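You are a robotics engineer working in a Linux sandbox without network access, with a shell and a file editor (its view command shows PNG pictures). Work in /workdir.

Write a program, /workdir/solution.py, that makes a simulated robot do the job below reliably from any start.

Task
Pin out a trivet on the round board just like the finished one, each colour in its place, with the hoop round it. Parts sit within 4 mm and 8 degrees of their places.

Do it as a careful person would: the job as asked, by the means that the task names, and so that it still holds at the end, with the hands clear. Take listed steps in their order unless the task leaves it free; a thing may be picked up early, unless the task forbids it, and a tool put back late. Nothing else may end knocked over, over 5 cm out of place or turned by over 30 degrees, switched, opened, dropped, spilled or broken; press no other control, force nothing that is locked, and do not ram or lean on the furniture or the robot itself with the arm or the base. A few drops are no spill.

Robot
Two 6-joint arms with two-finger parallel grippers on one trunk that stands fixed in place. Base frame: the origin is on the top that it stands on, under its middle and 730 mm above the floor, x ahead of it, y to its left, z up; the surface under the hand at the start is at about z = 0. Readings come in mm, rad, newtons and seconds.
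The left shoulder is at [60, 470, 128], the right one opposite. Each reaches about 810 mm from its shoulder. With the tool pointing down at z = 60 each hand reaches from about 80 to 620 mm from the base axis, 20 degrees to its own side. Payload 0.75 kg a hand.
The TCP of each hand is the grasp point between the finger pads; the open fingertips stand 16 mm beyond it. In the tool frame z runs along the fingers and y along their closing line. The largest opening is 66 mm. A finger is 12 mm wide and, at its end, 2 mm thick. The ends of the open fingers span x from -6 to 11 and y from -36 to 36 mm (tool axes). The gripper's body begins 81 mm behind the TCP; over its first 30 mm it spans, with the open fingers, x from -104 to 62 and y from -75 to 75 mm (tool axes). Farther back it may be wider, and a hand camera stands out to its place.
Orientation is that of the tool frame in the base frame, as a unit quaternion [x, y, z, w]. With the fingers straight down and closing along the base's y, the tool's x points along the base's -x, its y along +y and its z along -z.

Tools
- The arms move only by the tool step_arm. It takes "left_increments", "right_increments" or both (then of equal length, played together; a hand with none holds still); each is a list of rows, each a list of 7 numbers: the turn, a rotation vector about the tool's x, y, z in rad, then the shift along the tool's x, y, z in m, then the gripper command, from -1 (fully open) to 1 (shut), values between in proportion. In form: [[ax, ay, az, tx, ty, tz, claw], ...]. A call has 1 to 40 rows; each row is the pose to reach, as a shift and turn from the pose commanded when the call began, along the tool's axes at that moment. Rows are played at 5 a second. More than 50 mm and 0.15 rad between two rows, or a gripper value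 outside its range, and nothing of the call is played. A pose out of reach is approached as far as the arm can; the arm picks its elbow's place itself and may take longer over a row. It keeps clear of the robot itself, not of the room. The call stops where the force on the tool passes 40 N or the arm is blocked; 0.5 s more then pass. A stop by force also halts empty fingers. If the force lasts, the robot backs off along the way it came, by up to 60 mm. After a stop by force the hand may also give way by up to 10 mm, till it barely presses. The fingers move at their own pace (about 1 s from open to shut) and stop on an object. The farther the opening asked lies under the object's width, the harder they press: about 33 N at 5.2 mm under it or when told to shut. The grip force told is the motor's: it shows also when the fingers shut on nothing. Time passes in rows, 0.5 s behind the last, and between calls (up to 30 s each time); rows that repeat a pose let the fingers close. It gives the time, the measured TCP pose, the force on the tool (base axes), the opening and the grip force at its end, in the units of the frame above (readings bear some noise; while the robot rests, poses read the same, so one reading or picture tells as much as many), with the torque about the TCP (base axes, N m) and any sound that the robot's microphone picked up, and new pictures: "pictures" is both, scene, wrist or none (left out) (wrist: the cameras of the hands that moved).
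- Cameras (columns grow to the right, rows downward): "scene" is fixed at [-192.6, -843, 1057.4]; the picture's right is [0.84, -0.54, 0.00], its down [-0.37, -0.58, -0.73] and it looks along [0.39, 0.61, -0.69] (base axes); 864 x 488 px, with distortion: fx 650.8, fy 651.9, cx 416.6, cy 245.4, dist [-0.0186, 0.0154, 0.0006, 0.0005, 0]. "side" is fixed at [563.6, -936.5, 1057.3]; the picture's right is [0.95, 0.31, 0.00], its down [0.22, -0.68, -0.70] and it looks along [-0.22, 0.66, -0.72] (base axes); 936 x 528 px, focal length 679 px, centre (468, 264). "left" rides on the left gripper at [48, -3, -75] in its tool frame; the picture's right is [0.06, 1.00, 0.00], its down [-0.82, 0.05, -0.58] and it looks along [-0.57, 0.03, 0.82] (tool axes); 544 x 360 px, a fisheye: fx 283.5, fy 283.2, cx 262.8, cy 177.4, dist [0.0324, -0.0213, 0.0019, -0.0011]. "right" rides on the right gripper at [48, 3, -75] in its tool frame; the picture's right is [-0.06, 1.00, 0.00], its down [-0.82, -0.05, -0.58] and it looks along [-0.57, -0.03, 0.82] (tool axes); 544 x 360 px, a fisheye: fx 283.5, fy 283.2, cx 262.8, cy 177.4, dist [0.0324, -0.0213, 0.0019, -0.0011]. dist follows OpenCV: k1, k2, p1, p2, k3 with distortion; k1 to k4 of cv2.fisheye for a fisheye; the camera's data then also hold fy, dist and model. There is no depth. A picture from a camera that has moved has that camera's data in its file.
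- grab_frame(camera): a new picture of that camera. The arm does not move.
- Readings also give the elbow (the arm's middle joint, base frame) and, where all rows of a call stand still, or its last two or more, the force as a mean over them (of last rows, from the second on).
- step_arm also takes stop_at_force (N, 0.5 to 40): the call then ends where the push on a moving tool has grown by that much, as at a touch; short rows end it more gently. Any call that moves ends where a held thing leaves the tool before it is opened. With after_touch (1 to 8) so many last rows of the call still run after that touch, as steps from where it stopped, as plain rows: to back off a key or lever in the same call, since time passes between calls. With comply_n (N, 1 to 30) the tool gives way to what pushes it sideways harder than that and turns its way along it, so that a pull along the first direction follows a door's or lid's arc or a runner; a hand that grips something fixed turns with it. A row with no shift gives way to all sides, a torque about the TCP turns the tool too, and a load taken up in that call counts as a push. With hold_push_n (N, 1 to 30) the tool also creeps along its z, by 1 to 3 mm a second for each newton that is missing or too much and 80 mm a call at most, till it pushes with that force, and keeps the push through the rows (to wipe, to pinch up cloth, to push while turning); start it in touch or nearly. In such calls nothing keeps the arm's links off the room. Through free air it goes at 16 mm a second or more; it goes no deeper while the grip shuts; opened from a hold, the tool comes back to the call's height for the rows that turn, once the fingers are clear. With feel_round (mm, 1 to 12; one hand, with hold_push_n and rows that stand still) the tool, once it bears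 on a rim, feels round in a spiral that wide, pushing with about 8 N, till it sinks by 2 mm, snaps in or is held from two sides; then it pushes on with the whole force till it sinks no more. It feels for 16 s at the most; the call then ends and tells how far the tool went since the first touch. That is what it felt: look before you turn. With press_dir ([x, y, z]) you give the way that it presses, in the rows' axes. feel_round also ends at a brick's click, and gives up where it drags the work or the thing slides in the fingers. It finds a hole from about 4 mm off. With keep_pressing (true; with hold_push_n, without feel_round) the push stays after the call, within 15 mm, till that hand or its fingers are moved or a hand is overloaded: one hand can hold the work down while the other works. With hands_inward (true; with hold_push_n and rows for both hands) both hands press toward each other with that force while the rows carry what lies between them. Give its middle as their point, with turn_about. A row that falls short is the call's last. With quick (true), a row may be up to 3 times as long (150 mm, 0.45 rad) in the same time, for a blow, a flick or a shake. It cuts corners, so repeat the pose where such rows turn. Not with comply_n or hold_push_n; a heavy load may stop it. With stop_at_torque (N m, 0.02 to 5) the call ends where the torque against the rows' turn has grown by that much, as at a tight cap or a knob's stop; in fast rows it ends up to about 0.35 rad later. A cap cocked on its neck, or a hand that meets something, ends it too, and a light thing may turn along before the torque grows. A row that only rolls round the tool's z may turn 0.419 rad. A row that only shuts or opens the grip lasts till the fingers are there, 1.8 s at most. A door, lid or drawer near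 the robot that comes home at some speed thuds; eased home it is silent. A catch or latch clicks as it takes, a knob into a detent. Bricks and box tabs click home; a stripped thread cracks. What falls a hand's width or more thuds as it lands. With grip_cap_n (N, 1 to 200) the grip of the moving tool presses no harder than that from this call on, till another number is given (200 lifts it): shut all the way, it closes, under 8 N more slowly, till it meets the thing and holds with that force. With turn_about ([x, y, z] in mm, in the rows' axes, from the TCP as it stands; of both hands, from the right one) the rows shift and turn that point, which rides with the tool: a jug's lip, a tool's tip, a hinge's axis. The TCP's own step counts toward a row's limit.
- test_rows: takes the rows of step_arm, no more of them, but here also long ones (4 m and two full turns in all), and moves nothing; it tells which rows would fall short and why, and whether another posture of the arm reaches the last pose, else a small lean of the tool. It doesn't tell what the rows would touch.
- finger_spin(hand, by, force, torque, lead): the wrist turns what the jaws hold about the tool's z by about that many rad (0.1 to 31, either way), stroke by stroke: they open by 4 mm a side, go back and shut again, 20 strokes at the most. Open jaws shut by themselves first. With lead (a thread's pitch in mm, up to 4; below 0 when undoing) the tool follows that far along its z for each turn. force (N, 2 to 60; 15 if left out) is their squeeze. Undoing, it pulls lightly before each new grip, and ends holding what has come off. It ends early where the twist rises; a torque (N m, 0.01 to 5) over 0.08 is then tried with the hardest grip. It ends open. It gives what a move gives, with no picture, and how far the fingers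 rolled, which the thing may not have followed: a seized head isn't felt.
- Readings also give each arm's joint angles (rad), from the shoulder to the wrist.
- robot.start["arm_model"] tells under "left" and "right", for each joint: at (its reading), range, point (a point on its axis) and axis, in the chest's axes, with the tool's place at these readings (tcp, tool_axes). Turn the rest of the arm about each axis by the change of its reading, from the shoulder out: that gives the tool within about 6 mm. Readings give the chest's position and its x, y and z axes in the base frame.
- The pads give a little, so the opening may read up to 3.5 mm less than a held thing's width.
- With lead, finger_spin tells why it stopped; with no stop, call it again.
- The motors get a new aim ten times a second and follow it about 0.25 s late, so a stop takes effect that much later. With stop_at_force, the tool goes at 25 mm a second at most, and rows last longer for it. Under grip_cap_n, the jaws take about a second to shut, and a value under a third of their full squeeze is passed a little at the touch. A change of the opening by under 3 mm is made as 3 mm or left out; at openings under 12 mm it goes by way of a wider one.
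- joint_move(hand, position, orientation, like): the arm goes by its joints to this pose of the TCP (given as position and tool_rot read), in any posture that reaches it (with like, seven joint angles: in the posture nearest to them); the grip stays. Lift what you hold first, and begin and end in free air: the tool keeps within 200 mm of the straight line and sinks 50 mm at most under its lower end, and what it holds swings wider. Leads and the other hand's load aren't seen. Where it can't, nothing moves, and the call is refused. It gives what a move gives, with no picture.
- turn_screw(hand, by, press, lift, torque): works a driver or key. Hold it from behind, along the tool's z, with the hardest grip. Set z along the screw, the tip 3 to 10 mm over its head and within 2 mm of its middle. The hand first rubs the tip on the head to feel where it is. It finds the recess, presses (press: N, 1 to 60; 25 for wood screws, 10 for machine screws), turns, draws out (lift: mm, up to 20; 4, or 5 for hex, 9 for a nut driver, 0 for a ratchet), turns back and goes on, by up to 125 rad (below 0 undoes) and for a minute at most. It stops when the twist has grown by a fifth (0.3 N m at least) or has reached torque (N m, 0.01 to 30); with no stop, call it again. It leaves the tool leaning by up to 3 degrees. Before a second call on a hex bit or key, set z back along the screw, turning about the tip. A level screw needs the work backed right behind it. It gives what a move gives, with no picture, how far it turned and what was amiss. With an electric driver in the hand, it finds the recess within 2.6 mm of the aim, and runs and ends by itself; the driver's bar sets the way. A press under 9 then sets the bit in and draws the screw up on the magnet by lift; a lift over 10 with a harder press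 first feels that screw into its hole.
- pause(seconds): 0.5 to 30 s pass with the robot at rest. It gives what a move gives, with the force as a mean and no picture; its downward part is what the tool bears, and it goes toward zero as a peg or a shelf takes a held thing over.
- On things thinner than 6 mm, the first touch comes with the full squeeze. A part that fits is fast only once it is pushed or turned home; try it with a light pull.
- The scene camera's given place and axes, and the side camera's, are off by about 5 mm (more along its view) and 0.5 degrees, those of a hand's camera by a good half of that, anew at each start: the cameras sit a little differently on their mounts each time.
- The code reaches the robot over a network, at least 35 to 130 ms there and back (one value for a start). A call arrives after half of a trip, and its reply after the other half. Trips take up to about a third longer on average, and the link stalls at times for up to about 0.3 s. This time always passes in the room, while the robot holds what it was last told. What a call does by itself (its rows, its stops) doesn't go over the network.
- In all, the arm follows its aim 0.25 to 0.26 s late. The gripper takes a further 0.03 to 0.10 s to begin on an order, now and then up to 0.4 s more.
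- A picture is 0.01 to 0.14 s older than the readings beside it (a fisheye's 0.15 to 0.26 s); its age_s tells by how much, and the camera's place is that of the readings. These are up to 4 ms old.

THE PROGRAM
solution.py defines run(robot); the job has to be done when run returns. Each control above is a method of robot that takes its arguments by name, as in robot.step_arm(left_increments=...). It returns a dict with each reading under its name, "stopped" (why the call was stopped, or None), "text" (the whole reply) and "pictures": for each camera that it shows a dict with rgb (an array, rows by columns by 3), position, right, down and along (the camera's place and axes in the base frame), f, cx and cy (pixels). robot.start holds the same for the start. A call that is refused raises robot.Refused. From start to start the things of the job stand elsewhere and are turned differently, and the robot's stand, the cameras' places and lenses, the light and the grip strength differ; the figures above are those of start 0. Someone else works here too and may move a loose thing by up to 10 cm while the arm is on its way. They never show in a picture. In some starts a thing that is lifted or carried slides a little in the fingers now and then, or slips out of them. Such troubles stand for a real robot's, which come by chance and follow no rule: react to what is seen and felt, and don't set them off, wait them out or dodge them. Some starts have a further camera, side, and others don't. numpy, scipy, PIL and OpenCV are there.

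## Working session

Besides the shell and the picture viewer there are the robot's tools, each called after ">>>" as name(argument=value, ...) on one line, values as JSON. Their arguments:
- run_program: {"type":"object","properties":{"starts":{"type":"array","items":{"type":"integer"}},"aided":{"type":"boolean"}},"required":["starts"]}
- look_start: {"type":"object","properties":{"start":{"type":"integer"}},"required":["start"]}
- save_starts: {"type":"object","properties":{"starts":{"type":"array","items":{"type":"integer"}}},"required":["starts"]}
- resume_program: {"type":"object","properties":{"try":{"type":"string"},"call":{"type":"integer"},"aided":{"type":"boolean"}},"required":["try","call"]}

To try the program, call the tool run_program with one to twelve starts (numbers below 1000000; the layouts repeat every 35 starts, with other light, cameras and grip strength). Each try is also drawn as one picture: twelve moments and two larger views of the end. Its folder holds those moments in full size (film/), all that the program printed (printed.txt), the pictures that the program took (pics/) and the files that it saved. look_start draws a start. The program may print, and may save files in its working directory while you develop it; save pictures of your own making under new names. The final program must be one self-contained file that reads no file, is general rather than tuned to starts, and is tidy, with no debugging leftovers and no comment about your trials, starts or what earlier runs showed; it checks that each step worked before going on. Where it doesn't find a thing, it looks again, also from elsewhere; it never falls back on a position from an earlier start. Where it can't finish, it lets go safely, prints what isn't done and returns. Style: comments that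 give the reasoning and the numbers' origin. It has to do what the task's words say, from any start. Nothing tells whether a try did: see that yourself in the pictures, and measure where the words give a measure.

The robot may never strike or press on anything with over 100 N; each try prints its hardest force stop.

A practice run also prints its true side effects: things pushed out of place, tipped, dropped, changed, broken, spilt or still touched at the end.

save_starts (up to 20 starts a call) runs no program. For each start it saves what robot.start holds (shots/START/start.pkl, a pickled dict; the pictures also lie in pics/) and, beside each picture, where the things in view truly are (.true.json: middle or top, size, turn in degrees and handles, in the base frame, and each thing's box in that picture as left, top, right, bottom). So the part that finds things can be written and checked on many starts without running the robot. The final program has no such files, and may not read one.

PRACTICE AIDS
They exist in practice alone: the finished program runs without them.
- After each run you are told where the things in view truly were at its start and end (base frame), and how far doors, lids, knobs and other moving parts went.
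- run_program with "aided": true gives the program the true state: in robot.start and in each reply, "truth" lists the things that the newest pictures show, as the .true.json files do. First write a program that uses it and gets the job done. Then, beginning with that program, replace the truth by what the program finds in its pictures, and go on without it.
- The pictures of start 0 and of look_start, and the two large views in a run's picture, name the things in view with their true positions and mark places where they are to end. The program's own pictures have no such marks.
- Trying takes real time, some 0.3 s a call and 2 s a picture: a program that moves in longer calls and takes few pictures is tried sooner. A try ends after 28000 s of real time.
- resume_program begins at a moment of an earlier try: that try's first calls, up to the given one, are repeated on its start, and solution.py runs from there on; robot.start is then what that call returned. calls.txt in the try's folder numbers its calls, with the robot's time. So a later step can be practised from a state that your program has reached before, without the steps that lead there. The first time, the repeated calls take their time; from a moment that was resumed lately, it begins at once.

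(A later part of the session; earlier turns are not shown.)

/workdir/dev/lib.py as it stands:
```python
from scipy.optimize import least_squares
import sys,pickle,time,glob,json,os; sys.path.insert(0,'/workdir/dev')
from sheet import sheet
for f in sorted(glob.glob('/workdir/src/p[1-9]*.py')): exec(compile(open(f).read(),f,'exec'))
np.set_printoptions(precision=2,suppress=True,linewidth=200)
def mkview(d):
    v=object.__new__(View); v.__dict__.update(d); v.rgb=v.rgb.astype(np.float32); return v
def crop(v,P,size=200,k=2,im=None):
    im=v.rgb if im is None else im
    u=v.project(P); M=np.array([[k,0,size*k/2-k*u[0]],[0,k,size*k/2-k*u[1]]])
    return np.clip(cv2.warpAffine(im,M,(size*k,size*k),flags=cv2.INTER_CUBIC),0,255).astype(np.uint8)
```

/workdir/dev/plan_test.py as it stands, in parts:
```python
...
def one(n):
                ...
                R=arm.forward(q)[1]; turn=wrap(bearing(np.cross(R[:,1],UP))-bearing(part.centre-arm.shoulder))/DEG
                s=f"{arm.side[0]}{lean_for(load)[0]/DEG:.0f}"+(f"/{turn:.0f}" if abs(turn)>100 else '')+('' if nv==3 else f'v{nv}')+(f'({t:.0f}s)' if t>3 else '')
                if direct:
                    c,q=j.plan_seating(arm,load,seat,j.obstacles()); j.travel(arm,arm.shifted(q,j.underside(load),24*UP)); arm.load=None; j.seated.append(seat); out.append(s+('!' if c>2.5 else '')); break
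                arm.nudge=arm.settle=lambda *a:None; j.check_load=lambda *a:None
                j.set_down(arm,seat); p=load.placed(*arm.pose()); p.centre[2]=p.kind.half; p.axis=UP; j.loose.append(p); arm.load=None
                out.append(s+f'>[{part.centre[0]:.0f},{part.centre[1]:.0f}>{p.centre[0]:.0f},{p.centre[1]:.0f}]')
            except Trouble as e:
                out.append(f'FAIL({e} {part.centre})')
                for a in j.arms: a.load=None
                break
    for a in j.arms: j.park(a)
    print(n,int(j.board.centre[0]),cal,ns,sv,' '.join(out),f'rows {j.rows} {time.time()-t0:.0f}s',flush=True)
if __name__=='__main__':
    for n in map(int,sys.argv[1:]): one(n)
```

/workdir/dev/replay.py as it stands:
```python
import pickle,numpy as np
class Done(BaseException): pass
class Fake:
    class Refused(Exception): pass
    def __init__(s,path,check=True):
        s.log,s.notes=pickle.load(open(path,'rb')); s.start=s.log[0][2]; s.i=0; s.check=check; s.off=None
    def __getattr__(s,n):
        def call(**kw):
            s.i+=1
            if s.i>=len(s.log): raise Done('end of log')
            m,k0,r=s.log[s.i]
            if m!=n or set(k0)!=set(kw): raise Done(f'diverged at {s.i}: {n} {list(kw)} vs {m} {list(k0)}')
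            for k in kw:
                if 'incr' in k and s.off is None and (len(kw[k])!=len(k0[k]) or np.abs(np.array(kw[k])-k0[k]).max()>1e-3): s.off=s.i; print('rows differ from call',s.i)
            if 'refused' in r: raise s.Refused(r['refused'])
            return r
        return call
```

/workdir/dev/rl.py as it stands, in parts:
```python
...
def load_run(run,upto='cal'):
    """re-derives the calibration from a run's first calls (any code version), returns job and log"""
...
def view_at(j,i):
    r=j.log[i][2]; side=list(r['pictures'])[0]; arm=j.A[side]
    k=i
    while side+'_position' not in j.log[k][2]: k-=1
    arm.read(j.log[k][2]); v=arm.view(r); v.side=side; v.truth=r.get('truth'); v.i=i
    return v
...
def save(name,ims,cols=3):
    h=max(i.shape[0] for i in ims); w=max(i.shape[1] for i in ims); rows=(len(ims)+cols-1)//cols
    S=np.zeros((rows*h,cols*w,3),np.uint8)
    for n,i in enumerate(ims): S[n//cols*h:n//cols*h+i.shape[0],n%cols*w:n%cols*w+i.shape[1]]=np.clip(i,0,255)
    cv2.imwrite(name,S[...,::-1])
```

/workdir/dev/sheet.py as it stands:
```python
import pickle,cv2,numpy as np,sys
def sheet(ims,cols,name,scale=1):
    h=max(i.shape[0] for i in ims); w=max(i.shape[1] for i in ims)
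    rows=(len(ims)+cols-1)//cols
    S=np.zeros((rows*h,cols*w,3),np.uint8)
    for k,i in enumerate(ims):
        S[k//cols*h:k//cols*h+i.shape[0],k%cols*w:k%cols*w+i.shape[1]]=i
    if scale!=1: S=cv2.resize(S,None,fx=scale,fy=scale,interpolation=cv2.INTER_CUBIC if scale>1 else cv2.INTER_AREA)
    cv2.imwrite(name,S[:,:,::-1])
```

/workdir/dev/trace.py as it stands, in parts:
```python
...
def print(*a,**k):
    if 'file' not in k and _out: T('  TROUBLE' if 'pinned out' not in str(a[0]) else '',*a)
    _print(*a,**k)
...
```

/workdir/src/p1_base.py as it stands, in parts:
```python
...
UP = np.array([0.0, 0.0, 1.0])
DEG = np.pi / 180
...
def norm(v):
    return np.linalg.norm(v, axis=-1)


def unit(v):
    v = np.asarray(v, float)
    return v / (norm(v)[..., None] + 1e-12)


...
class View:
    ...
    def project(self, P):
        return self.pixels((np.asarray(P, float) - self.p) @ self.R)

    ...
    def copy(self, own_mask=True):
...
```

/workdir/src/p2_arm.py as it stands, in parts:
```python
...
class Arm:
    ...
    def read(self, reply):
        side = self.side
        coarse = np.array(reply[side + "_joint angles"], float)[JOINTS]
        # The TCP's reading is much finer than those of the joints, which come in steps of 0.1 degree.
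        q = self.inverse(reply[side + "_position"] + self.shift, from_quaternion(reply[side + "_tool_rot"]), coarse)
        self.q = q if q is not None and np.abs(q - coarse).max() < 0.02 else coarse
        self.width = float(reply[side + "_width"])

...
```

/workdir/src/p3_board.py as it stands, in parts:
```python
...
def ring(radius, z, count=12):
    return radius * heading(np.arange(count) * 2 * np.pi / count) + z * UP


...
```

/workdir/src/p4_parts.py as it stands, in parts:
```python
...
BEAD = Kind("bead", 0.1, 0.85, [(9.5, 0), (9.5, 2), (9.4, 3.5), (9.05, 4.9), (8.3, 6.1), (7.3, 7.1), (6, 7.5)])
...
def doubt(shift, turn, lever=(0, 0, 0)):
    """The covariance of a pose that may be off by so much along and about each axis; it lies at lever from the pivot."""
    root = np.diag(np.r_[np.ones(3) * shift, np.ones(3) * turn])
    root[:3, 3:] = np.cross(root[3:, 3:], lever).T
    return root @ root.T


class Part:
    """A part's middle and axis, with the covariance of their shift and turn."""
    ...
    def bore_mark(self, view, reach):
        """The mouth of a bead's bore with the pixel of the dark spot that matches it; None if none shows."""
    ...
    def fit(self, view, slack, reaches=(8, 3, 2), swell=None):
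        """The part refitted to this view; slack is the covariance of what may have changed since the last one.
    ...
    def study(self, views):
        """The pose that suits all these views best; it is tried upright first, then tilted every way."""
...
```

View /workdir/runs/012_start0/film.png

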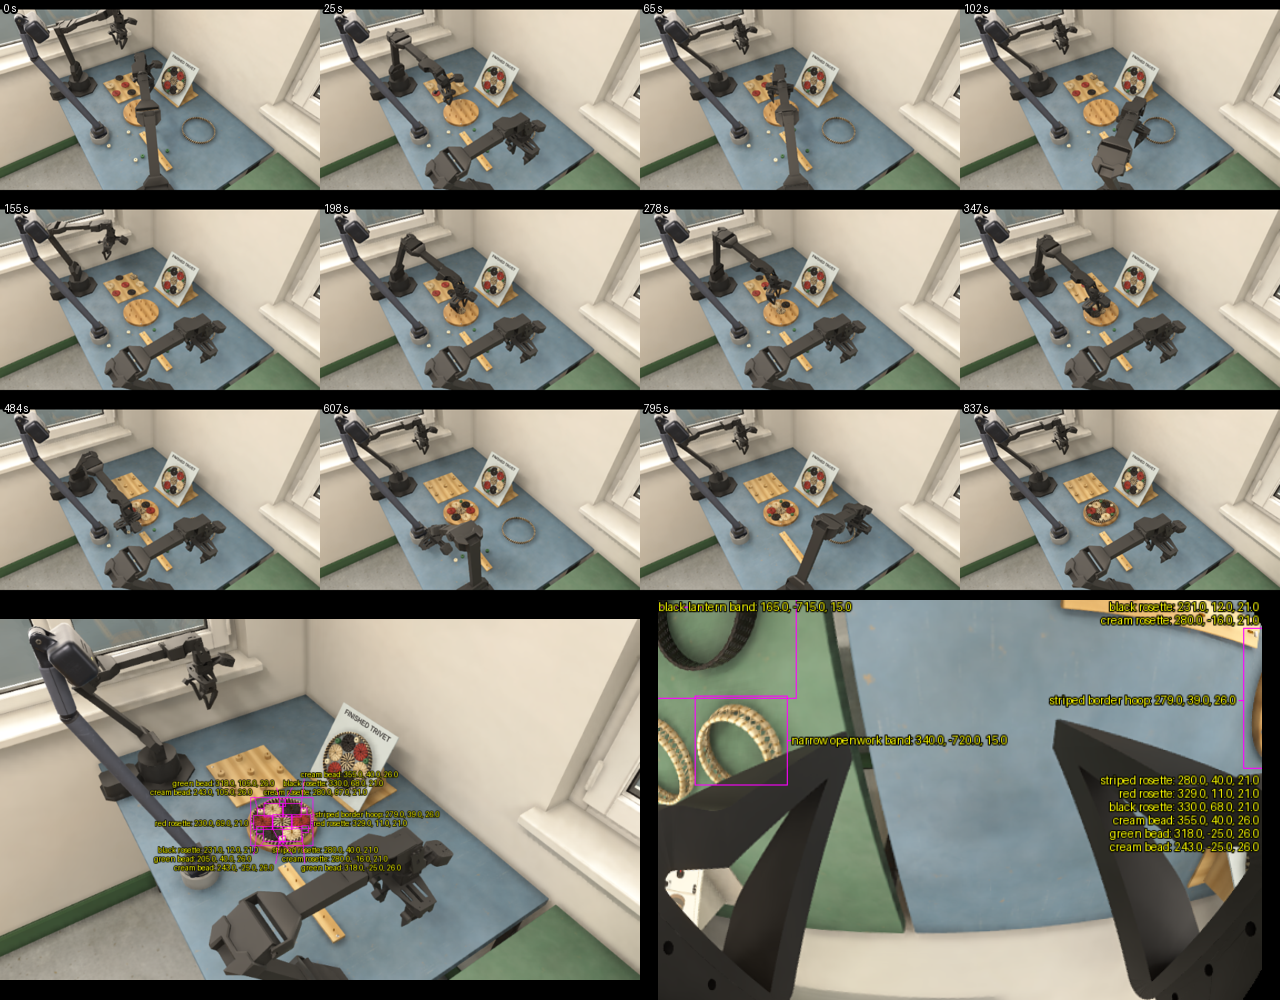

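```bash
cd /workdir; cat /tmp/plan.txt | cut -c1-170 | grep -E "FAIL|>|!|no stand|v[012]" ; wc -l /tmp/plan.txt; for s in 0 4 17 23; do echo == $s; grep -E "TROUBLE|ARRIVE|NOSHOW|SETDOWN|INDIRECT|STOP|END|settle False|insert False|FALSE|None|cal |sample" runs/012_start$s/trace.txt | cut -c1-200; done
```

```text
8 280 [7, 6] 42 15 l6 l6 l6 l6 l6 l6 l6 l-6/-128 l-0 r12 r-0 r-0 FAIL(no route [ 222.  -416.     7.5]) r-0 rows 2072 8s
9 230 [7, 8] 45 14 l6 l6 l6 l6 l6 l6 l6 l-0 l6 FAIL(no route [   9.  -307.     7.5]) FAIL(no route [112.   38.    7.5]) r-0 r-0 r-0 rows 1990 8s
13 280 [7, 6] 36 15 l6 l6 l6 l6 l6 l6 l6 r12 l-0 l-0 r-0 FAIL(no route [ 166.  -381.     7.5]) r-0 r-0 rows 2063 7s
18 330 [8, 6] 31 15 l6 l6 l12 l6 l6 l6 l6 r12 l18 r12 l-0 r-0 FAIL(no hand can get at the green bead [ 179.  -263.     7.5]) r-0 rows 1986 8s
23 280 [7, 6] 40 15 l6 l6 l6 l6 l6 l6 l6 r6 l12 r12 r-0 r-3>[179,-371>260,-120] r-0 r-0 r-0 rows 2130 11s
25 230 [7, 8] 39 14 l6 l6 l6 l6 l6 l6 l6 r-0 l-12 FAIL(no route [ -19.  -215.     7.5]) r-6 r-0 r-24 r-0 rows 2149 13s
29 280 [7, 6] 32 15 l6 l6 l6 l6 l6 l6 l6 r12 l12/-106 l-0 FAIL(no route [101.  -32.    7.5]) l-0 r-12 r-0 rows 2190 11s
30 280 [7, 6] 46 14 l6 l6 l6 l6 l6 l6 l6 r-12 r18 r12 r-0 r-12 r-0 r-0! rows 2061 12s
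31 230 [7, 8] 45 14 l6 l6 l6 l6 l6 l6 l6 l-0 l-0 FAIL(no route [   1.  -207.     7.5]) l-0 r-0 r-0 r-0 rows 1986 7s
33 330 [8, 6] 27 15 l6 l6 l6 l6 l6 l6 l6 FAIL(no hand can get at the cream bead [ 184.  -105.     7.5]) r24 FAIL(no hand can get at the cream bead [ 184.  -105.     7.5])
35 /tmp/plan.txt
== 0
  12     37 cal left 7 [276.8  33.9  18. ] -0.9 [ 0.  -0.5  0.3  3.3 -1.7 -0.6] [0.  0.  0.1] chi 0.43
  20     71 cal right 7 [283.4  36.   18. ] -0.1 [ 1.8  0.4 -0.2 -6.2 -0.2 -1.2] [-0.4  1.1 -0.4] chi 1.06
  23     82 sample sbcrbcrcgcgcg [547.6  81.  105. ] 10
 185    485    settle False 5 [ 0.9  1.2 -2. ]
 217    555    settle False 8 [-1.2 -1.  -1.6]
 269    696    settle False 2 [-0.2  0.  -2.6]
 318    811    ARRIVE OFF [-2.3  0.8 -3.7]
 334    837 END real 896s cpu 46s pictures 147
== 4
  12     36 cal left 7 [271.7  42.5  18. ] 0.2 [-0.   0.4 -0.1 -1.2  3.2 -0.1] [ 0.  -0.   0.2] chi 0.74
  20     69 cal right 7 [273.   41.4  18. ] 0.4 [ 0.5  0.1  0.3 -0.9  1.2  3.4] [-0.1  1.6  1.5] chi 0.73
  23     80 sample sbcrbcrcgcgcg [504.8  46.  106. ] 16
 114    312    ARRIVE OFF [ 1.3 -1.1  4. ]
 180    461   TROUBLE Trying again for the cream bead: the cream bead is no longer where it was.
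 235    620    ARRIVE OFF [-0.9 -0.6 -4. ]
 244    632    settle False 2 [-0.1  0.1  4.1]
 259    685    ARRIVE OFF [-1.1 -1.3 -3.7]
 320    811    ARRIVE OFF [ 0.3 -1.4 -4.6]
 343    834   TROUBLE Trying again for the striped hoop: the striped hoop does not show in the fingers.
 347    847   SETDOWN [ 421.8 -399.8    8.8]
 352    862   TROUBLE Trying again for the striped hoop: the striped hoop is no longer where it was.
 362    892    ARRIVE OFF [-0.5 -1.  -5.9]
 370    902    NOSHOW striped hoop [-1.1 -0.3  1.4] t2 m0.50 s0.85 striped [true striped [279.0, 40.0, 26.0] t0]
 375    927 END real 996s cpu 62s pictures 168
== 17
  13     35 cal left 8 [328.8  36.5  18. ] -0.4 [-0.   0.5 -0.5  1.2  0.1  1.5] [-0.   0.   0.9] chi 0.98
  20     65 cal right 6 [332.9  39.7  18. ] 0.1 [-0.3  0.1 -0.   0.8 -0.3  0.9] [-0.  -0.6  0.5] chi 1.03
  23     76 sample sbcrbcrcgcgcg [547.6 -10.  107. ] -15
  48    183    ARRIVE OFF [-0.7  2.8 -5.4]
 209    550    settle False 5 [-0.7 -1.7  1.5]
 313    811    notice cR[259,-134,12]0.66?FALSE sH[456,-326,7]0.87
 315    822   TROUBLE Trying again for the striped hoop: the striped hoop is no longer where it was.
 318    840   inspect [ 455.7 -325.3    6.6] -> None
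 328    877    ARRIVE OFF [-1.9 -1.  -3.5]
 339    892    NOSHOW green bead [-0.2  0.8  0.5] t1 m0.49 s1.00 green [true green [367.0, 106.0, 26.0] t0]
 342    912 END real 953s cpu 60s pictures 156
== 23
  12     38 cal left 7 [291.1  47.4  18. ] 1.4 [-0.   0.4 -0.3 -4.4 -0.1 -0.1] [ 0.  -0.   0.1] chi 0.63
  19     68 cal right 6 [285.8  43.6  18. ] 0.7 [ 0.5  0.1  0.  -0.2 -2.7 -0.2] [0.  0.9 0.1] chi 0.84
  21     77 sample sbcrbcrcgcgcg [535.7  57.  105. ] 10
 145    386    ARRIVE OFF [-2.1  0.1 -3.6]
 192    488    notice gB[298,-81,10]0.91 cB[225,-106,27]0.81?FALSE
 196    510    ARRIVE OFF [-2.8  1.4 -6.3]
 196    510   TROUBLE Trying again for the green bead: the green bead is no longer where it was.
 199    527    notice gB[294,-145,8]1.00 cB[227,-110,29]0.71?FALSE
 201    538   inspect [298.1 -80.9   7.6] -> None
 210    572    ARRIVE OFF [-0.9 -2.  -7.8]
 225    620   inspect [ 226.6 -109.8   29.5] -> None
 235    658    ARRIVE OFF [-0.5 -0.9 -4.7]
 245    669    settle False 8 [0.2 1.5 5.1]
 274    762    STOP None [('right hand out of reach, approached as far as the arm can', "row 9 (row 9: the arm would meet the robot's body; short by 2.0 mm and 0.07 rad)")]
 274    762   TROUBLE Trying again for the cream bead: the right arm was stopped: it fell short.
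 296    813    settle False 8 [0.8 0.9 1.3]
 298    818    STOP stopped in row 7 (right hand): the held thing left the tool; the commanded pose is now the measured one []
 298    818   TROUBLE Trying again for the cream bead: the right arm was stopped: stopped in row 7 (right hand): the held thing left the tool; the commanded pose is now the measured one.
 306    858   inspect [248.6 -21.9  25.5] -> None
 311    895   inspect [282.4   5.2  12.6] -> None
 312    904    notice cB[280,24,11]0.79 cB[223,-100,12]0.91?FALSE
 316    931   inspect [280.1  23.8  11.1] -> None
 321    965   inspect [ 222.8 -100.3   11.7] -> None
 327   1003   inspect [283.1  27.5  10.7] -> None
 393   1170    NOSHOW black rosette [ 0.3  0.7 -0.1] t6 m0.72 s1.00 black [true black [230.0, 12.0, 21.0] t0]
 395   1184    NOSHOW black rosette [ 0.  -0.1 -0.2] t9 m0.61 s0.81 black [true black [230.0, 12.0, 21.0] t0]
 397   1195 END real 1203s cpu 126s pictures 189
```

```bash
cd /workdir && cat > dev/m1.py <<'E'
import traceback
src=open('dev/plan_test.py').read().replace("out.append(f'FAIL({e} {part.centre})')","out.append(f'FAIL({e} {part.centre})'); print(''.join(traceback.format_exc().splitlines(True)[1:9])); DBG.append((j,part,seat,locals().copy()))").replace("if __name__=='__main__':","if 0:")
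DBG=[]
exec(src)
for n in map(int,sys.argv[1:]): one(n)
E
python dev/m1.py 8 9 13 25 29 31 2>&1 | cut -c1-220 | grep -v '\^\^' | head -70
```

```text
  File "<string>", line 65, in one
  File "/workdir/src/p6_bench.py", line 135, in travel
    return arm.follow(path, look=True)
  File "<string>", line 13, in follow
Trouble: no route

8 280 [7, 6] 42 15 l6 l6 l6 l6 l6 l6 l6 l-6/-128 l-0 r12 r-0 r-0 FAIL(no route [ 222.  -416.     7.5]) r-0 rows 2072 8s
  File "<string>", line 69, in one
  File "/workdir/src/p6_bench.py", line 135, in travel
    return arm.follow(path, look=True)
  File "<string>", line 13, in follow
Trouble: no route

  File "<string>", line 63, in one
  File "/workdir/src/p6_bench.py", line 162, in views_of
    yield self.travel(arm, q)
  File "/workdir/src/p6_bench.py", line 132, in travel
    self.park(other)
  File "/workdir/src/p6_bench.py", line 123, in park

9 230 [7, 8] 45 14 l6 l6 l6 l6 l6 l6 l6 l-0 l6 FAIL(no route [   9.  -307.     7.5]) FAIL(no route [112.   38.    7.5]) r-0 r-0 r-0 rows 1990 8s
  File "<string>", line 65, in one
  File "/workdir/src/p6_bench.py", line 135, in travel
    return arm.follow(path, look=True)
  File "<string>", line 13, in follow
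Trouble: no route

13 280 [7, 6] 36 15 l6 l6 l6 l6 l6 l6 l6 r12 l-0 l-0 r-0 FAIL(no route [ 166.  -381.     7.5]) r-0 r-0 rows 2063 7s
  File "<string>", line 69, in one
  File "/workdir/src/p6_bench.py", line 135, in travel
    return arm.follow(path, look=True)
  File "<string>", line 13, in follow
Trouble: no route

25 230 [7, 8] 39 14 l6 l6 l6 l6 l6 l6 l6 r-0 l-12 FAIL(no route [ -19.  -215.     7.5]) r-6 r-0 r-24 r-0 rows 2149 10s
  File "<string>", line 65, in one
  File "/workdir/src/p6_bench.py", line 135, in travel
    return arm.follow(path, look=True)
  File "<string>", line 13, in follow
Trouble: no route

29 280 [7, 6] 32 15 l6 l6 l6 l6 l6 l6 l6 r12 l12/-106 l-0 FAIL(no route [101.  -32.    7.5]) l-0 r-12 r-0 rows 2190 9s
  File "<string>", line 69, in one
  File "/workdir/src/p6_bench.py", line 135, in travel
    return arm.follow(path, look=True)
  File "<string>", line 13, in follow
Trouble: no route

31 230 [7, 8] 45 14 l6 l6 l6 l6 l6 l6 l6 l-0 l-0 FAIL(no route [   1.  -207.     7.5]) l-0 r-0 r-0 r-0 rows 1986 7s
```

```bash
cd /workdir && awk '$1>=186' runs/012_start23/trace.txt | cut -c1-210 | head -130
```

```text
 187    479    settle True 0 [-0.3  0.  -0.1]
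 188    479    load [ 2.5 -0.  11.6] [4.9 0.3] m0.98 sw0.3 w17.7 same at [361.   44.1  33. ] t0 [true cream [355.0, 40.0, 33.0] t1]
 188    479   insert True
 191    485    shows cream bead [-0.   0.3  0.5] t1 m0.94 s1.00 cream [true cream [355.0, 40.0, 26.0] t0]
 191    485 DONE cream bead [true cream [355.0, 40.0, 26.0] t0]
 191    485 FILL green bead [322.6 109.2  25.5]
 192    488    notice gB[298,-81,10]0.91 cB[225,-106,27]0.81?FALSE
 193    493    notice gB[298,-81,9]0.97
 193    493   inspect [297.7 -80.6   9.8] -> green bead [298.1 -80.9   7.6] t0 m0.94 [true green [292.0, -84.0, 8.0] t0]
 193    493   grasp left hold [ 3.  0. 11.] tilt 6 turn -4 direct
 196    510    ARRIVE OFF [-2.8  1.4 -6.3]
 196    510   TROUBLE Trying again for the green bead: the green bead is no longer where it was.
 199    527    notice gB[294,-145,8]1.00 cB[227,-110,29]0.71?FALSE
 200    531    notice gB[294,-145,10]0.94
 201    538    notice gB[295,-145,9]0.87
 201    538   inspect [298.1 -80.9   7.6] -> None
 202    546    notice gB[294,-146,11]0.98 sH[495,-246,7]0.88
 203    549    notice gB[293,-147,10]0.93
 204    552    notice gB[294,-145,8]0.96
 204    552   inspect [ 293.9 -145.8   11. ] -> green bead [ 293.7 -145.5    7.5] t0 m0.93 [true green [287.0, -148.0, 8.0] t0]
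 204    552   grasp right hold [ 3.  0. 11.] tilt 18 turn -2 direct
 205    558    settle True 0 [-1.2 -0.1  1.3]
 207    561    settle True 1 [ 0.1 -0.2 -0.6]
 208    564    load [ 2.5 -0.2 10.6] [17.5  0.2] m0.98 sw-0.2 w17.7 new at [ 295.1 -146.     7.6] t1 [true green [288.0, -149.0, 8.0] t0]
 210    572    ARRIVE OFF [-0.9 -2.  -7.8]
 210    572    load [ 2.5 -0.2 10.6] [17.5  0.2] m0.98 sw-0.2 w17.7 same at [326.4 117.5  51.5] t3 [true green [321.0, 114.0, 51.0] t2]
 210    572    shift [ 0.9 -0.  -0.2]
 212    574    load [ 2.5 -0.2 10.6] [17.5  0.2] m0.98 sw-0.2 w17.7 same at [323.6 109.2  51.9] t2 [true green [318.0, 105.0, 51.0] t1]
 212    574    shift [ 0.6 -0.4 -0.2]
 213    575    settle True 1 [0.2 0.  1.4]
 215    579    settle True 0 [0.4 0.3 1.1]
 216    579    load [ 2.5 -0.2 10.6] [17.5  0.2] m0.98 sw-0.2 w17.7 same at [323.7 109.3  34.4] t0 [true green [318.0, 106.0, 34.0] t0]
 216    579   insert True
 221    599    shows green bead [ 0.5 -0.5  0.4] t3 m0.88 s1.00 green [true green [318.0, 105.0, 26.0] t0]
 221    599 DONE green bead [true green [318.0, 105.0, 26.0] t0]
 221    599 FILL cream bead [247.4 108.3  25.5]
 223    610    notice 
 224    614    notice 
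 225    620    notice 
 225    620   inspect [ 226.6 -109.8   29.5] -> None
 226    629    notice sH[495,-245,5]0.88
 227    634    notice cB[276,-321,9]0.97 sH[493,-246,7]0.86
 228    637    notice cB[276,-320,9]0.98
 228    637   inspect [ 276.2 -320.6   10.4] -> cream bead [ 276.2 -320.2    7.5] t0 m0.97 [true cream [268.0, -323.0, 8.0] t0]
 228    637   grasp right hold [ 3.  0. 11.] tilt 12 turn 3 direct
 229    642    settle True 0 [-0.2  0.6  2.2]
 232    646    settle True 2 [-0.6  0.1 -0.3]
 233    648    load [ 2.  -0.1 10.8] [11.6 -0. ] m0.93 sw0.0 w17.7 new at [ 275.3 -319.6    7.5] t0 [true cream [267.0, -323.0, 8.0] t0]
 235    658    ARRIVE OFF [-0.5 -0.9 -4.7]
 235    658    load [ 2.  -0.1 10.8] [11.6 -0. ] m0.93 sw0.0 w17.7 same at [250.4 118.3  54.6] t3 [true cream [246.0, 116.0, 54.0] t3]
 235    658    shift [ 0.3  0.2 -0.3]
 237    660    load [ 2.  -0.1 10.8] [11.6 -0. ] m0.93 sw0.0 w17.7 same at [247.6 107.2  49.3] t1 [true cream [242.0, 105.0, 48.0] t1]
 237    660    shift [ 0.5 -0.3 -0.1]
 245    669    settle False 8 [0.2 1.5 5.1]
 247    673    settle True 0 [ 0.1 -0.1 -0.1]
 248    673    load [ 2.  -0.1 10.8] [11.6 -0. ] m0.93 sw0.0 w17.7 same at [248.  108.1  33.2] t0 [true cream [243.0, 105.0, 32.0] t1]
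 248    673   insert True
 253    694    shows cream bead [ 0.5 -0.3  0.7] t2 m0.85 s1.00 cream [true cream [243.0, 105.0, 26.0] t0]
 253    694 DONE cream bead [true cream [243.0, 105.0, 26.0] t0]
 253    694 FILL green bead [210.6  42.7  25.5]
 255    704    notice gB[144,-309,9]0.98 cB[187,-368,14]0.89 gB[237,-407,11]0.95
 256    710    notice gB[144,-309,8]0.86
 256    710   inspect [ 143.9 -307.9   11.2] -> green bead [ 143.3 -308.7    7.6] t0 m0.88 [true green [136.0, -311.0, 8.0] t0]
 256    710   grasp right hold [ 3.  0. 11.] tilt -0 turn -3 direct
 258    718    settle True 1 [-0.2 -1.4 -1.2]
 260    721    settle True 1 [ 0.4  0.9 -0.2]
 261    724    load [ 3.9 -0.  11.1] [-0.9 -0.1] m0.85 sw-0.4 w17.3 new at [ 144.3 -308.3    7.2] t1 [true green [136.0, -311.0, 8.0] t0]
 263    733    load [ 3.9 -0.  11.1] [-0.9 -0.1] m0.85 sw-0.4 w17.3 same at [214.1  53.3  57.9] t4 [true green [209.0, 50.0, 58.0] t3]
 263    733    shift [-0.1  0.2  0.1]
 265    735    load [ 3.9 -0.  11.1] [-0.9 -0.1] m0.85 sw-0.4 w17.3 same at [210.7  42.7  49.6] t2 [true green [205.0, 39.0, 49.0] t1]
 265    735    shift [ 0.1  0.3 -0.3]
 265    735    settle True 0 [ 0.  -0.6  0.9]
 267    739    settle True 0 [-0.   0.6  1.2]
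 268    739    load [ 4.6 -0.3  8.7] [-4.   2.4] m0.93 sw-0.4 w17.3 new at [210.7  42.7  37.1] t4 [true green [205.0, 41.0, 35.0] t0]
 268    739   insert True
 271    746    shows green bead [0.3 0.6 0.3] t2 m0.92 s1.00 green [true green [205.0, 40.0, 26.0] t0]
 271    746 DONE green bead [true green [205.0, 40.0, 26.0] t0]
 271    746 FILL cream bead [249.1 -22.   25.5]
 272    752    notice cB[187,-369,12]0.95
 273    758    notice cB[188,-370,12]0.86 gB[237,-407,7]0.94
 273    758   inspect [ 186.9 -367.6   13.6] -> cream bead [ 187.8 -368.9   10.5] t36 m0.86 [true cream [179.0, -371.0, 10.0] t52]
 273    758   grasp right hold [ 3.  0. 11.] tilt 6 turn 23 direct
 274    762    STOP None [('right hand out of reach, approached as far as the arm can', "row 9 (row 9: the arm would meet the robot's body; short by 2.0 mm and 0.07 rad)")]
 274    762   TROUBLE Trying again for the cream bead: the right arm was stopped: it fell short.
 277    771    notice cB[187,-369,12]0.93 gB[237,-409,11]0.96
 278    777    notice gB[237,-408,8]0.92 cB[188,-369,11]0.87
 278    777   inspect [ 187.8 -368.9   10.5] -> cream bead [ 187.5 -368.9   10.4] t35 m0.88 [true cream [179.0, -371.0, 10.0] t52]
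 278    777   grasp right hold [ 3.  0. 11.] tilt 18 turn -2 direct
 280    786    settle True 1 [-0.   0.3 -0.2]
 283    790    settle True 2 [ 0.3  0.5 -0.2]
 284    793    load [ 3.1 -0.1 10.8] [21.3  0. ] m0.67 sw0.0 w17.7 new at [ 187.1 -368.8   10.5] t33 [true cream [178.0, -371.0, 10.0] t52]
 286    802    load [ 3.1 -0.1 10.8] [21.3  0. ] m0.67 sw0.0 w17.7 same at [255.5 -13.8  56.3] t3 [true cream [250.0, -17.0, 55.0] t87]
 286    802    shift [-0.2 -0.  -0.4]
 288    804    load [ 3.5 -0.   9.9] [27.6  0.5] m0.74 sw0.1 w17.7 new at [248.3 -22.1  53.2] t4 [true cream [243.0, -25.0, 51.0] t86]
 288    804    shift [-0.5 -0.9 -0.9]
 296    813    settle False 8 [0.8 0.9 1.3]
 298    818    STOP stopped in row 7 (right hand): the held thing left the tool; the commanded pose is now the measured one []
 298    818   TROUBLE Trying again for the cream bead: the right arm was stopped: stopped in row 7 (right hand): the held thing left the tool; the commanded pose is now the measured one.
 303    836    notice 
 305    852    notice cB[283,8,15]0.79 sH[494,-242,9]0.89
 306    858    notice cB[302,16,12]0.73
 306    858   inspect [248.6 -21.9  25.5] -> None
 307    868    notice cB[282,5,13]0.80 sH[495,-245,8]0.91
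 308    872    notice cB[280,3,12]0.75
 310    888    notice 
 311    895    notice 
 311    895   inspect [282.4   5.2  12.6] -> None
 312    904    notice cB[280,24,11]0.79 cB[223,-100,12]0.91?FALSE
 313    909    notice 
 315    925    notice 
 316    931    notice 
 316    931   inspect [280.1  23.8  11.1] -> None
 317    941    notice sH[496,-246,6]0.86
 319    953    notice 
 320    958    notice 
 321    965    notice 
 321    965   inspect [ 222.8 -100.3   11.7] -> None
 322    973    notice sH[495,-245,6]0.87
 323    976    notice cB[283,27,11]0.73 sH[495,-245,7]0.92
 324    980    notice 
 326    996    notice 
 327   1003    notice 
 327   1003   inspect [283.1  27.5  10.7] -> None
 328   1013    notice cB[282,0,10]0.77 sH[496,-246,7]0.89
 329   1017    notice cB[278,8,22]0.75
 331   1033    notice 
 331   1033   inspect [281.5  -0.3  10.1] -> cream bead [276.7  12.2  31.5] t26 m0.75 [true cream [270.0, 9.0, 31.0] t21]
 331   1033   grasp right hold [ 3.  0. 11.] tilt 12 turn 40 direct
 332   1039    settle True 0 [ 0.2  0.2 -1.1]
 338   1046    settle True 5 [-0.1 -0.3 -0.4]
```

```bash
cd /workdir && cat dev/lib.py; cat > dev/m2.py <<'E'
exec(open('dev/rl.py').read())
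j=load_run('012_start23')
ims=[]
for i in (272,273,277,278,279,284,286,288):
    v=view_at(j,i)
    t=[x for x in v.truth if 'cream bead' in x['name'] and (x['tilt']>20)][0]
    c=np.array(t['centre'])+([8,2,0] if i<285 else [5,3,1])
    u=v.project(c); r=int(np.clip(18*283/norm(c-v.p),20,60))
    x0,y0=int(u[0])-r,int(u[1])-r
    im=cv2.resize(v.rgb[max(y0,0):y0+2*r,max(x0,0):x0+2*r],(300,300),interpolation=cv2.INTER_CUBIC); ims.append(im); print(i,t)
save('pics/m2.png',ims,4)
E
python dev/m2.py | cut -c1-200
```

```text
from scipy.optimize import least_squares
import sys,pickle,time,glob,json,os; sys.path.insert(0,'/workdir/dev')
from sheet import sheet
for f in sorted(glob.glob('/workdir/src/p[1-9]*.py')): exec(compile(open(f).read(),f,'exec'))
np.set_printoptions(precision=2,suppress=True,linewidth=200)
def mkview(d):
    v=object.__new__(View); v.__dict__.update(d); v.rgb=v.rgb.astype(np.float32); return v
def crop(v,P,size=200,k=2,im=None):
    im=v.rgb if im is None else im
    u=v.project(P); M=np.array([[k,0,size*k/2-k*u[0]],[0,k,size*k/2-k*u[1]]])
    return np.clip(cv2.warpAffine(im,M,(size*k,size*k),flags=cv2.INTER_CUBIC),0,255).astype(np.uint8)
272 {'name': 'cream bead', 'centre': [179.0, -371.0, 10.0], 'size': [18.0, 19.0, 15.0], 'yaw': 136.0, 'tilt': 52, 'foot_top_z': [-4.0, 24.0]}
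273 {'name': 'cream bead', 'centre': [179.0, -371.0, 10.0], 'size': [18.0, 19.0, 15.0], 'yaw': 136.0, 'tilt': 52, 'foot_top_z': [-4.0, 24.0]}
277 {'name': 'cream bead', 'centre': [179.0, -371.0, 10.0], 'size': [18.0, 19.0, 15.0], 'yaw': 136.0, 'tilt': 52, 'foot_top_z': [-4.0, 24.0]}
278 {'name': 'cream bead', 'centre': [179.0, -371.0, 10.0], 'size': [18.0, 19.0, 15.0], 'yaw': 136.0, 'tilt': 52, 'foot_top_z': [-4.0, 24.0]}
279 {'name': 'cream bead', 'centre': [179.0, -371.0, 10.0], 'size': [18.0, 19.0, 15.0], 'yaw': 136.0, 'tilt': 52, 'foot_top_z': [-4.0, 24.0]}
284 {'name': 'cream bead', 'centre': [178.0, -371.0, 10.0], 'size': [18.0, 19.0, 15.0], 'yaw': 136.0, 'tilt': 52, 'foot_top_z': [-4.0, 24.0]}
286 {'name': 'cream bead', 'centre': [250.0, -17.0, 55.0], 'size': [18.0, 19.0, 15.0], 'yaw': 147.0, 'tilt': 87, 'foot_top_z': [43.0, 67.0]}
288 {'name': 'cream bead', 'centre': [243.0, -25.0, 51.0], 'size': [18.0, 19.0, 15.0], 'yaw': 148.0, 'tilt': 86, 'foot_top_z': [39.0, 63.0]}
```

```bash
cd /workdir && awk '$1>=330' runs/012_start4/trace.txt | cut -c1-210 | head -50;  awk '$1>=310' runs/012_start17/trace.txt | cut -c1-210 | head -16
```

```text
 330    821    load [ 2.6 88.7 19.6] [-6.1 -0.1] m0.46 sw0.5 w4.0 new at [273.3  40.6  59.8] t1 [true striped [279.0, 38.0, 67.0] t6]
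 330    821    shift [ 0.1 -0.2  0.3]
 332    822    load [ 3.2 88.8 15.1] [ 0.5 -1.8] m0.62 sw0.3 w4.0 new at [273.1  40.5  54.5] t7 [true striped [279.0, 38.0, 57.0] t6]
 332    822    shift [-0.1 -0.3 -0.7]
 334    825    settle True 2 [ 0.3  0.2 -0.3]
 338    829    settle True 2 [ 0.6 -0.   0.8]
 339    829    load [ 3.5 88.8 24.2] [-0.4 -1.7] m0.55 sw0.2 w4.3 new at [273.6  40.7  20. ] t7 [true striped [280.0, 40.0, 34.0] t5]
 341    833    load [ 1.7 88.6 27.4] [-0.5 -0.7] m0.50 sw0.3 w4.0 new at [273.4  43.5  57.5] t1 [true striped [278.0, 40.0, 73.0] t2]
 341    833    shift [ 0.1 -0.4 -0. ]
 343    834   TROUBLE Trying again for the striped hoop: the striped hoop does not show in the fingers.
 345    844    load [ 4.5 88.3 28.1] [-2.3  3.9] m0.71 sw-0.5 w4.0 new at [ 417.  -401.7   30.5] t7 [true striped [423.0, -404.0, 31.0] t7]
 347    847    settle True 1 [ 1.8  0.2 -0.2]
 347    847   SETDOWN [ 421.8 -399.8    8.8]
 350    854    notice sH[422,-400,7]0.83
 351    858    notice sH[422,-400,8]0.85
 351    858   inspect [ 421.8 -399.8    7.5] -> striped hoop [ 422.1 -400.3    7.6] t0 m0.84 [true striped [428.0, -402.0, 8.0] t0]
 351    858   grasp right hold [ 3.  89.5 14. ] tilt 0 turn -35 direct
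 352    862   TROUBLE Trying again for the striped hoop: the striped hoop is no longer where it was.
 353    866    notice sH[377,-356,7]0.86
 354    869    notice sH[377,-356,8]0.90
 354    869   inspect [ 422.1 -400.3    7.6] -> striped hoop [ 378.1 -357.2   12.4] t0 m0.54 [true striped [383.0, -357.0, 8.0] t0]
 354    869   grasp right hold [ 3.  89.5 14. ] tilt 0 turn -8 direct
 356    876    settle True 1 [-0.   0.1 -0.1]
 359    880    settle True 2 [ 0.5 -0.3 -0.5]
 360    882    load [ 2.4 88.9 14.5] [-0.8  0.4] m0.66 sw-0.3 w4.0 new at [ 375.8 -356.7    7. ] t0 [true striped [383.0, -358.0, 8.0] t0]
 362    892    ARRIVE OFF [-0.5 -1.  -5.9]
 362    892    load [ 2.4 88.9 13.5] [-0.5  0.2] m0.58 sw-0.4 w4.0 new at [272.5  40.2  54.8] t1 [true striped [279.0, 39.0, 54.0] t1]
 362    892    shift [ 0.1 -0.1  0.2]
 364    893    load [ 2.9 89.  13.9] [-0.6  0.1] m0.64 sw-0.6 w4.0 new at [273.   41.5  50.5] t1 [true striped [280.0, 40.0, 50.0] t1]
 364    893    shift [-0.3 -0.4  0.2]
 364    893    settle True 0 [-0.1  0.3  1.5]
 366    895    settle True 0 [-0.8 -0.7 -0.9]
 367    895    load [ 2.6 88.9 12.9] [0.  0.1] m0.58 sw-0.6 w4.0 new at [272.5  40.9  28.8] t2 [true striped [279.0, 40.0, 28.0] t1]
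 367    895   insert True
 370    902    NOSHOW striped hoop [-1.1 -0.3  1.4] t2 m0.50 s0.85 striped [true striped [279.0, 40.0, 26.0] t0]
 371    904    notice 
 373    917    notice 
 373    917   inspect [272.5  40.9  25.5] -> striped hoop [272.4  40.1  26.6] t0 m0.51 [true striped [279.0, 40.0, 26.0] t0]
 373    917 DONE striped hoop [true striped [279.0, 40.0, 26.0] t0]
 374    921    shows striped rosette [ 0.5 -0.   0.2] t2 m0.67 s1.00 striped [true striped [280.0, 41.0, 21.0] t0]
 374    921    shows black rosette [ 0.1 -0.7  0.4] t3 m0.52 s0.88 black [true black [330.0, 68.0, 21.0] t0]
 374    921    shows cream rosette [-0.4 -0.9  0.1] t2 m0.73 s1.00 cream [true cream [280.0, 97.0, 21.0] t0]
 374    921    shows red rosette [ 1.1 -0.3  0.3] t2 m0.70 s1.00 red [true red [231.0, 69.0, 21.0] t0]
 374    921    shows black rosette [ 0.1 -0.7  0.4] t4 m0.63 s0.79 black [true black [231.0, 11.0, 21.0] t0]
 374    921    shows cream rosette [-0.3 -0.1  0.3] t3 m0.83 s1.00 cream [true cream [280.0, -16.0, 21.0] t0]
 374    921    shows red rosette [-0.8 -0.6  0.4] t1 m0.76 s1.00 red [true red [329.0, 12.0, 21.0] t0]
 374    921    shows cream bead [ 0.5 -0.3  1.1] t1 m0.95 s0.89 cream [true cream [356.0, 40.0, 26.0] t0]
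 374    921    shows green bead [ 0.2 -0.7  0.2] t7 m0.77 s1.00 green [true green [317.0, 105.0, 26.0] t0]
 374    921    shows cream bead [-0.5 -0.3  0.2] t2 m0.89 s1.00 cream [true cream [242.0, 105.0, 26.0] t0]
 374    921    shows green bead [-0.4 -0.8  0.4] t3 m0.87 s1.00 green [true green [204.0, 40.0, 26.0] t0]
 312    806    shows green bead [0.5 0.9 0.4] t5 m0.89 s1.00 green [true green [368.0, -25.0, 26.0] t0]
 312    806 DONE green bead [true green [368.0, -25.0, 26.0] t0]
 312    806 FILL striped hoop [332.9  39.7  25.5]
 313    811    notice cR[259,-134,12]0.66?FALSE sH[456,-326,7]0.87
 314    817    notice sH[456,-325,6]0.85
 314    817   inspect [ 455.7 -324.3    6.2] -> striped hoop [ 455.7 -325.3    6.6] t0 m0.85 [true striped [454.0, -324.0, 8.0] t0]
 314    817   grasp right hold [ 3.  89.5 14. ] tilt 0 turn 25 direct
 315    822   TROUBLE Trying again for the striped hoop: the striped hoop is no longer where it was.
 316    826    notice sH[548,-362,7]0.91
 317    831    notice sH[548,-361,5]0.86
 318    840    notice sH[548,-362,7]0.88
 318    840   inspect [ 455.7 -325.3    6.6] -> None
 319    847    notice sH[548,-362,7]0.89
 320    850    notice sH[548,-363,7]0.86
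 321    854    notice sH[548,-362,7]0.84
 321    854   inspect [ 548.1 -362.2    6.7] -> striped hoop [ 547.9 -362.     7.3] t0 m0.84 [true striped [546.0, -360.0, 8.0] t0]
```

View /workdir/pics/m2.png

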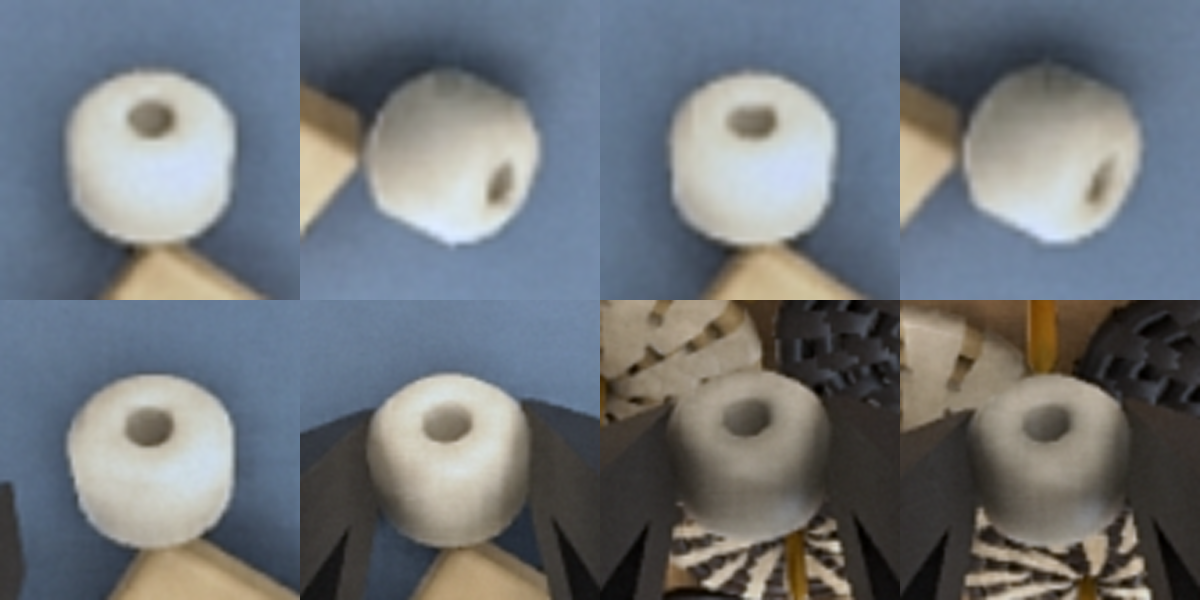

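```bash
cd /workdir && awk '$1>=316 && $1<=331' runs/012_start4/trace.txt | cut -c1-210 | head -50
```

```text
 317    801    settle True 2 [-0.2 -0.2 -0.7]
 318    804    load [ 4.1 88.8 13.1] [-0.7 -0. ] m0.54 sw-0.3 w4.0 new at [ 373.9 -208.7    6.5] t0 [true striped [380.0, -211.0, 8.0] t0]
 320    811    ARRIVE OFF [ 0.3 -1.4 -4.6]
 320    811    load [ 4.7 88.9 12.3] [ 0.2 -0.1] m0.63 sw-0.4 w4.0 new at [273.   39.8  55.7] t1 [true striped [280.0, 38.0, 55.0] t1]
 320    811    shift [-0.  -0.2  0.1]
 322    812    load [ 4.7 88.9 12.3] [ 0.2 -0.1] m0.63 sw-0.4 w4.0 same at [274.2  41.8  52. ] t1 [true striped [281.0, 41.0, 52.0] t1]
 322    812    shift [0.1 0.3 0.1]
 324    814    settle True 2 [-0.   0.4  0.8]
 327    817    settle True 1 [ 0.3  1.  -1.4]
 328    817    load [ 3.1 88.9 19.4] [-6.6  0. ] m0.46 sw0.5 w4.0 new at [274.   44.   20.2] t5 [true striped [280.0, 41.0, 27.0] t1]
 330    821    load [ 2.6 88.7 19.6] [-6.1 -0.1] m0.46 sw0.5 w4.0 new at [273.3  40.6  59.8] t1 [true striped [279.0, 38.0, 67.0] t6]
 330    821    shift [ 0.1 -0.2  0.3]
```

```bash
cd /workdir && cat > dev/m3.py <<'E'
exec(open('dev/rl.py').read())
j=load_run('012_start23')
V=[view_at(j,i) for i in (272,273)]
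hint=Part(BEAD,'cream',[186.9,-367.6,13.6])
for v in V:
    p=hint.study([v]); print('single',p.centre,p.axis,p.match,'facing',abs(p.axis@unit(v.p-p.centre)))
tilts=(35,65,90)
axes=[UP]+[UP*np.cos(t*DEG)+w for t in tilts for w in ring(np.sin(t*DEG),0,8)]
for ax in axes:
    part=Part(BEAD,'cream',hint.centre,ax,doubt([4,4,8],35*DEG/2)); s=f'{ax} '
    for v in V:
        part=part.fit(v,doubt(.7,.005),(18,7,3,2)); b=part.bore_mark(v,4)
        s+=f'| {part.axis} m{part.match:.2f} f{abs(part.axis@unit(v.p-part.centre)):.2f} bore {b is not None} '
    print(s)
E
python dev/m3.py | cut -c1-200
```

```text
single [ 187.33 -369.25   11.9 ] [0.56 0.36 0.75] 0.9482362694119456 facing 0.606679704056622
single [ 187.78 -368.89   10.45] [0.14 0.54 0.83] 0.8554101876767296 facing 0.41877646297643045
[0. 0. 1.] | [0.3  0.19 0.93] m0.62 f0.85 bore False | [0.14 0.53 0.84] m0.74 f0.43 bore False 
[0.57 0.   0.82] | [0.56 0.36 0.75] m0.95 f0.61 bore False | [0.22 0.56 0.8 ] m0.84 f0.42 bore False 
[0.41 0.41 0.82] | [0.54 0.38 0.75] m0.94 f0.61 bore False | [0.19 0.53 0.83] m0.79 f0.44 bore False 
[0.   0.57 0.82] | [0.09 0.08 0.99] m0.60 f0.95 bore False | [0.18 0.5  0.85] m0.72 f0.47 bore False 
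[-0.41  0.41  0.82] | [-0.58  0.71  0.4 ] m0.84 f0.40 bore False | [-0.31  0.93  0.22] m0.80 f0.42 bore False 
[-0.57  0.    0.82] | [-0.65 -0.44  0.62] m0.95 f0.76 bore True | [-0.61 -0.45  0.66] m0.90 f0.48 bore True 
[-0.41 -0.41  0.82] | [-0.65 -0.44  0.62] m0.93 f0.76 bore True | [-0.62 -0.45  0.65] m0.90 f0.47 bore True 
[-0.   -0.57  0.82] | [-0.15 -0.05  0.99] m0.69 f1.00 bore True | [-0.06  0.13  0.99] m0.40 f0.67 bore False 
[ 0.41 -0.41  0.82] | [ 0.5  -0.76  0.42] m0.85 f0.42 bore False | [ 0.45 -0.73  0.52] m0.50 f0.94 bore False 
[0.91 0.   0.42] | [0.52 0.34 0.78] m0.66 f0.65 bore False | [0.19 0.45 0.87] m0.68 f0.52 bore False 
[0.64 0.64 0.42] | [0.57 0.4  0.72] m0.94 f0.57 bore False | [0.19 0.55 0.82] m0.85 f0.42 bore False 
[0.   0.91 0.42] | [-0.42  0.71  0.56] m0.51 f0.53 bore False | [-0.29  0.93  0.21] m0.83 f0.43 bore False 
[-0.64  0.64  0.42] | [-0.59  0.71  0.39] m0.86 f0.39 bore False | [-0.33  0.91  0.24] m0.80 f0.41 bore False 
[-0.91  0.    0.42] | [-0.66 -0.44  0.61] m0.68 f0.75 bore True | [-0.63 -0.42  0.65] m0.89 f0.46 bore True 
[-0.64 -0.64  0.42] | [-0.66 -0.45  0.61] m0.91 f0.75 bore True | [-0.6  -0.47  0.65] m0.92 f0.49 bore True 
[-0.   -0.91  0.42] | [ 0.   -0.11  0.99] m0.83 f0.99 bore False | [ 0.41 -0.43  0.8 ] m0.75 f1.00 bore False 
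[ 0.64 -0.64  0.42] | [ 0.49 -0.77  0.4 ] m0.84 f0.41 bore False | [ 0.48 -0.77  0.42] m0.48 f0.90 bore False 
[1. 0. 0.] | [ 0.65  0.44 -0.61] m0.94 f0.75 bore True | [ 0.61  0.46 -0.65] m0.93 f0.48 bore True 
[0.71 0.71 0.  ] | [ 0.67  0.45 -0.6 ] m0.68 f0.74 bore True | [ 0.59  0.48 -0.65] m0.93 f0.50 bore True 
[0. 1. 0.] | [-0.34  0.87 -0.36] m0.80 f0.40 bore False | [-0.34  0.87 -0.36] m0.48 f0.85 bore False 
[-0.71  0.71  0.  ] | [-0.62  0.79 -0.03] m0.74 f0.02 bore False | [-0.59  0.81 -0.02] m0.50 f0.65 bore False 
[-1.  0.  0.] | [-0.66 -0.44  0.61] m0.94 f0.75 bore True | [-0.6  -0.46  0.65] m0.92 f0.48 bore True 
[-0.71 -0.71  0.  ] | [-0.71 -0.49  0.51] m0.67 f0.66 bore True | [-0.59 -0.48  0.65] m0.93 f0.50 bore True 
[-0. -1.  0.] | [ 0.35 -0.87  0.36] m0.81 f0.40 bore False | [ 0.35 -0.86  0.36] m0.49 f0.85 bore False 
[ 0.71 -0.71  0.  ] | [ 0.6 -0.8 -0. ] m0.72 f0.00 bore False | [ 0.51 -0.86 -0.01] m0.73 f0.63 bore False 
```

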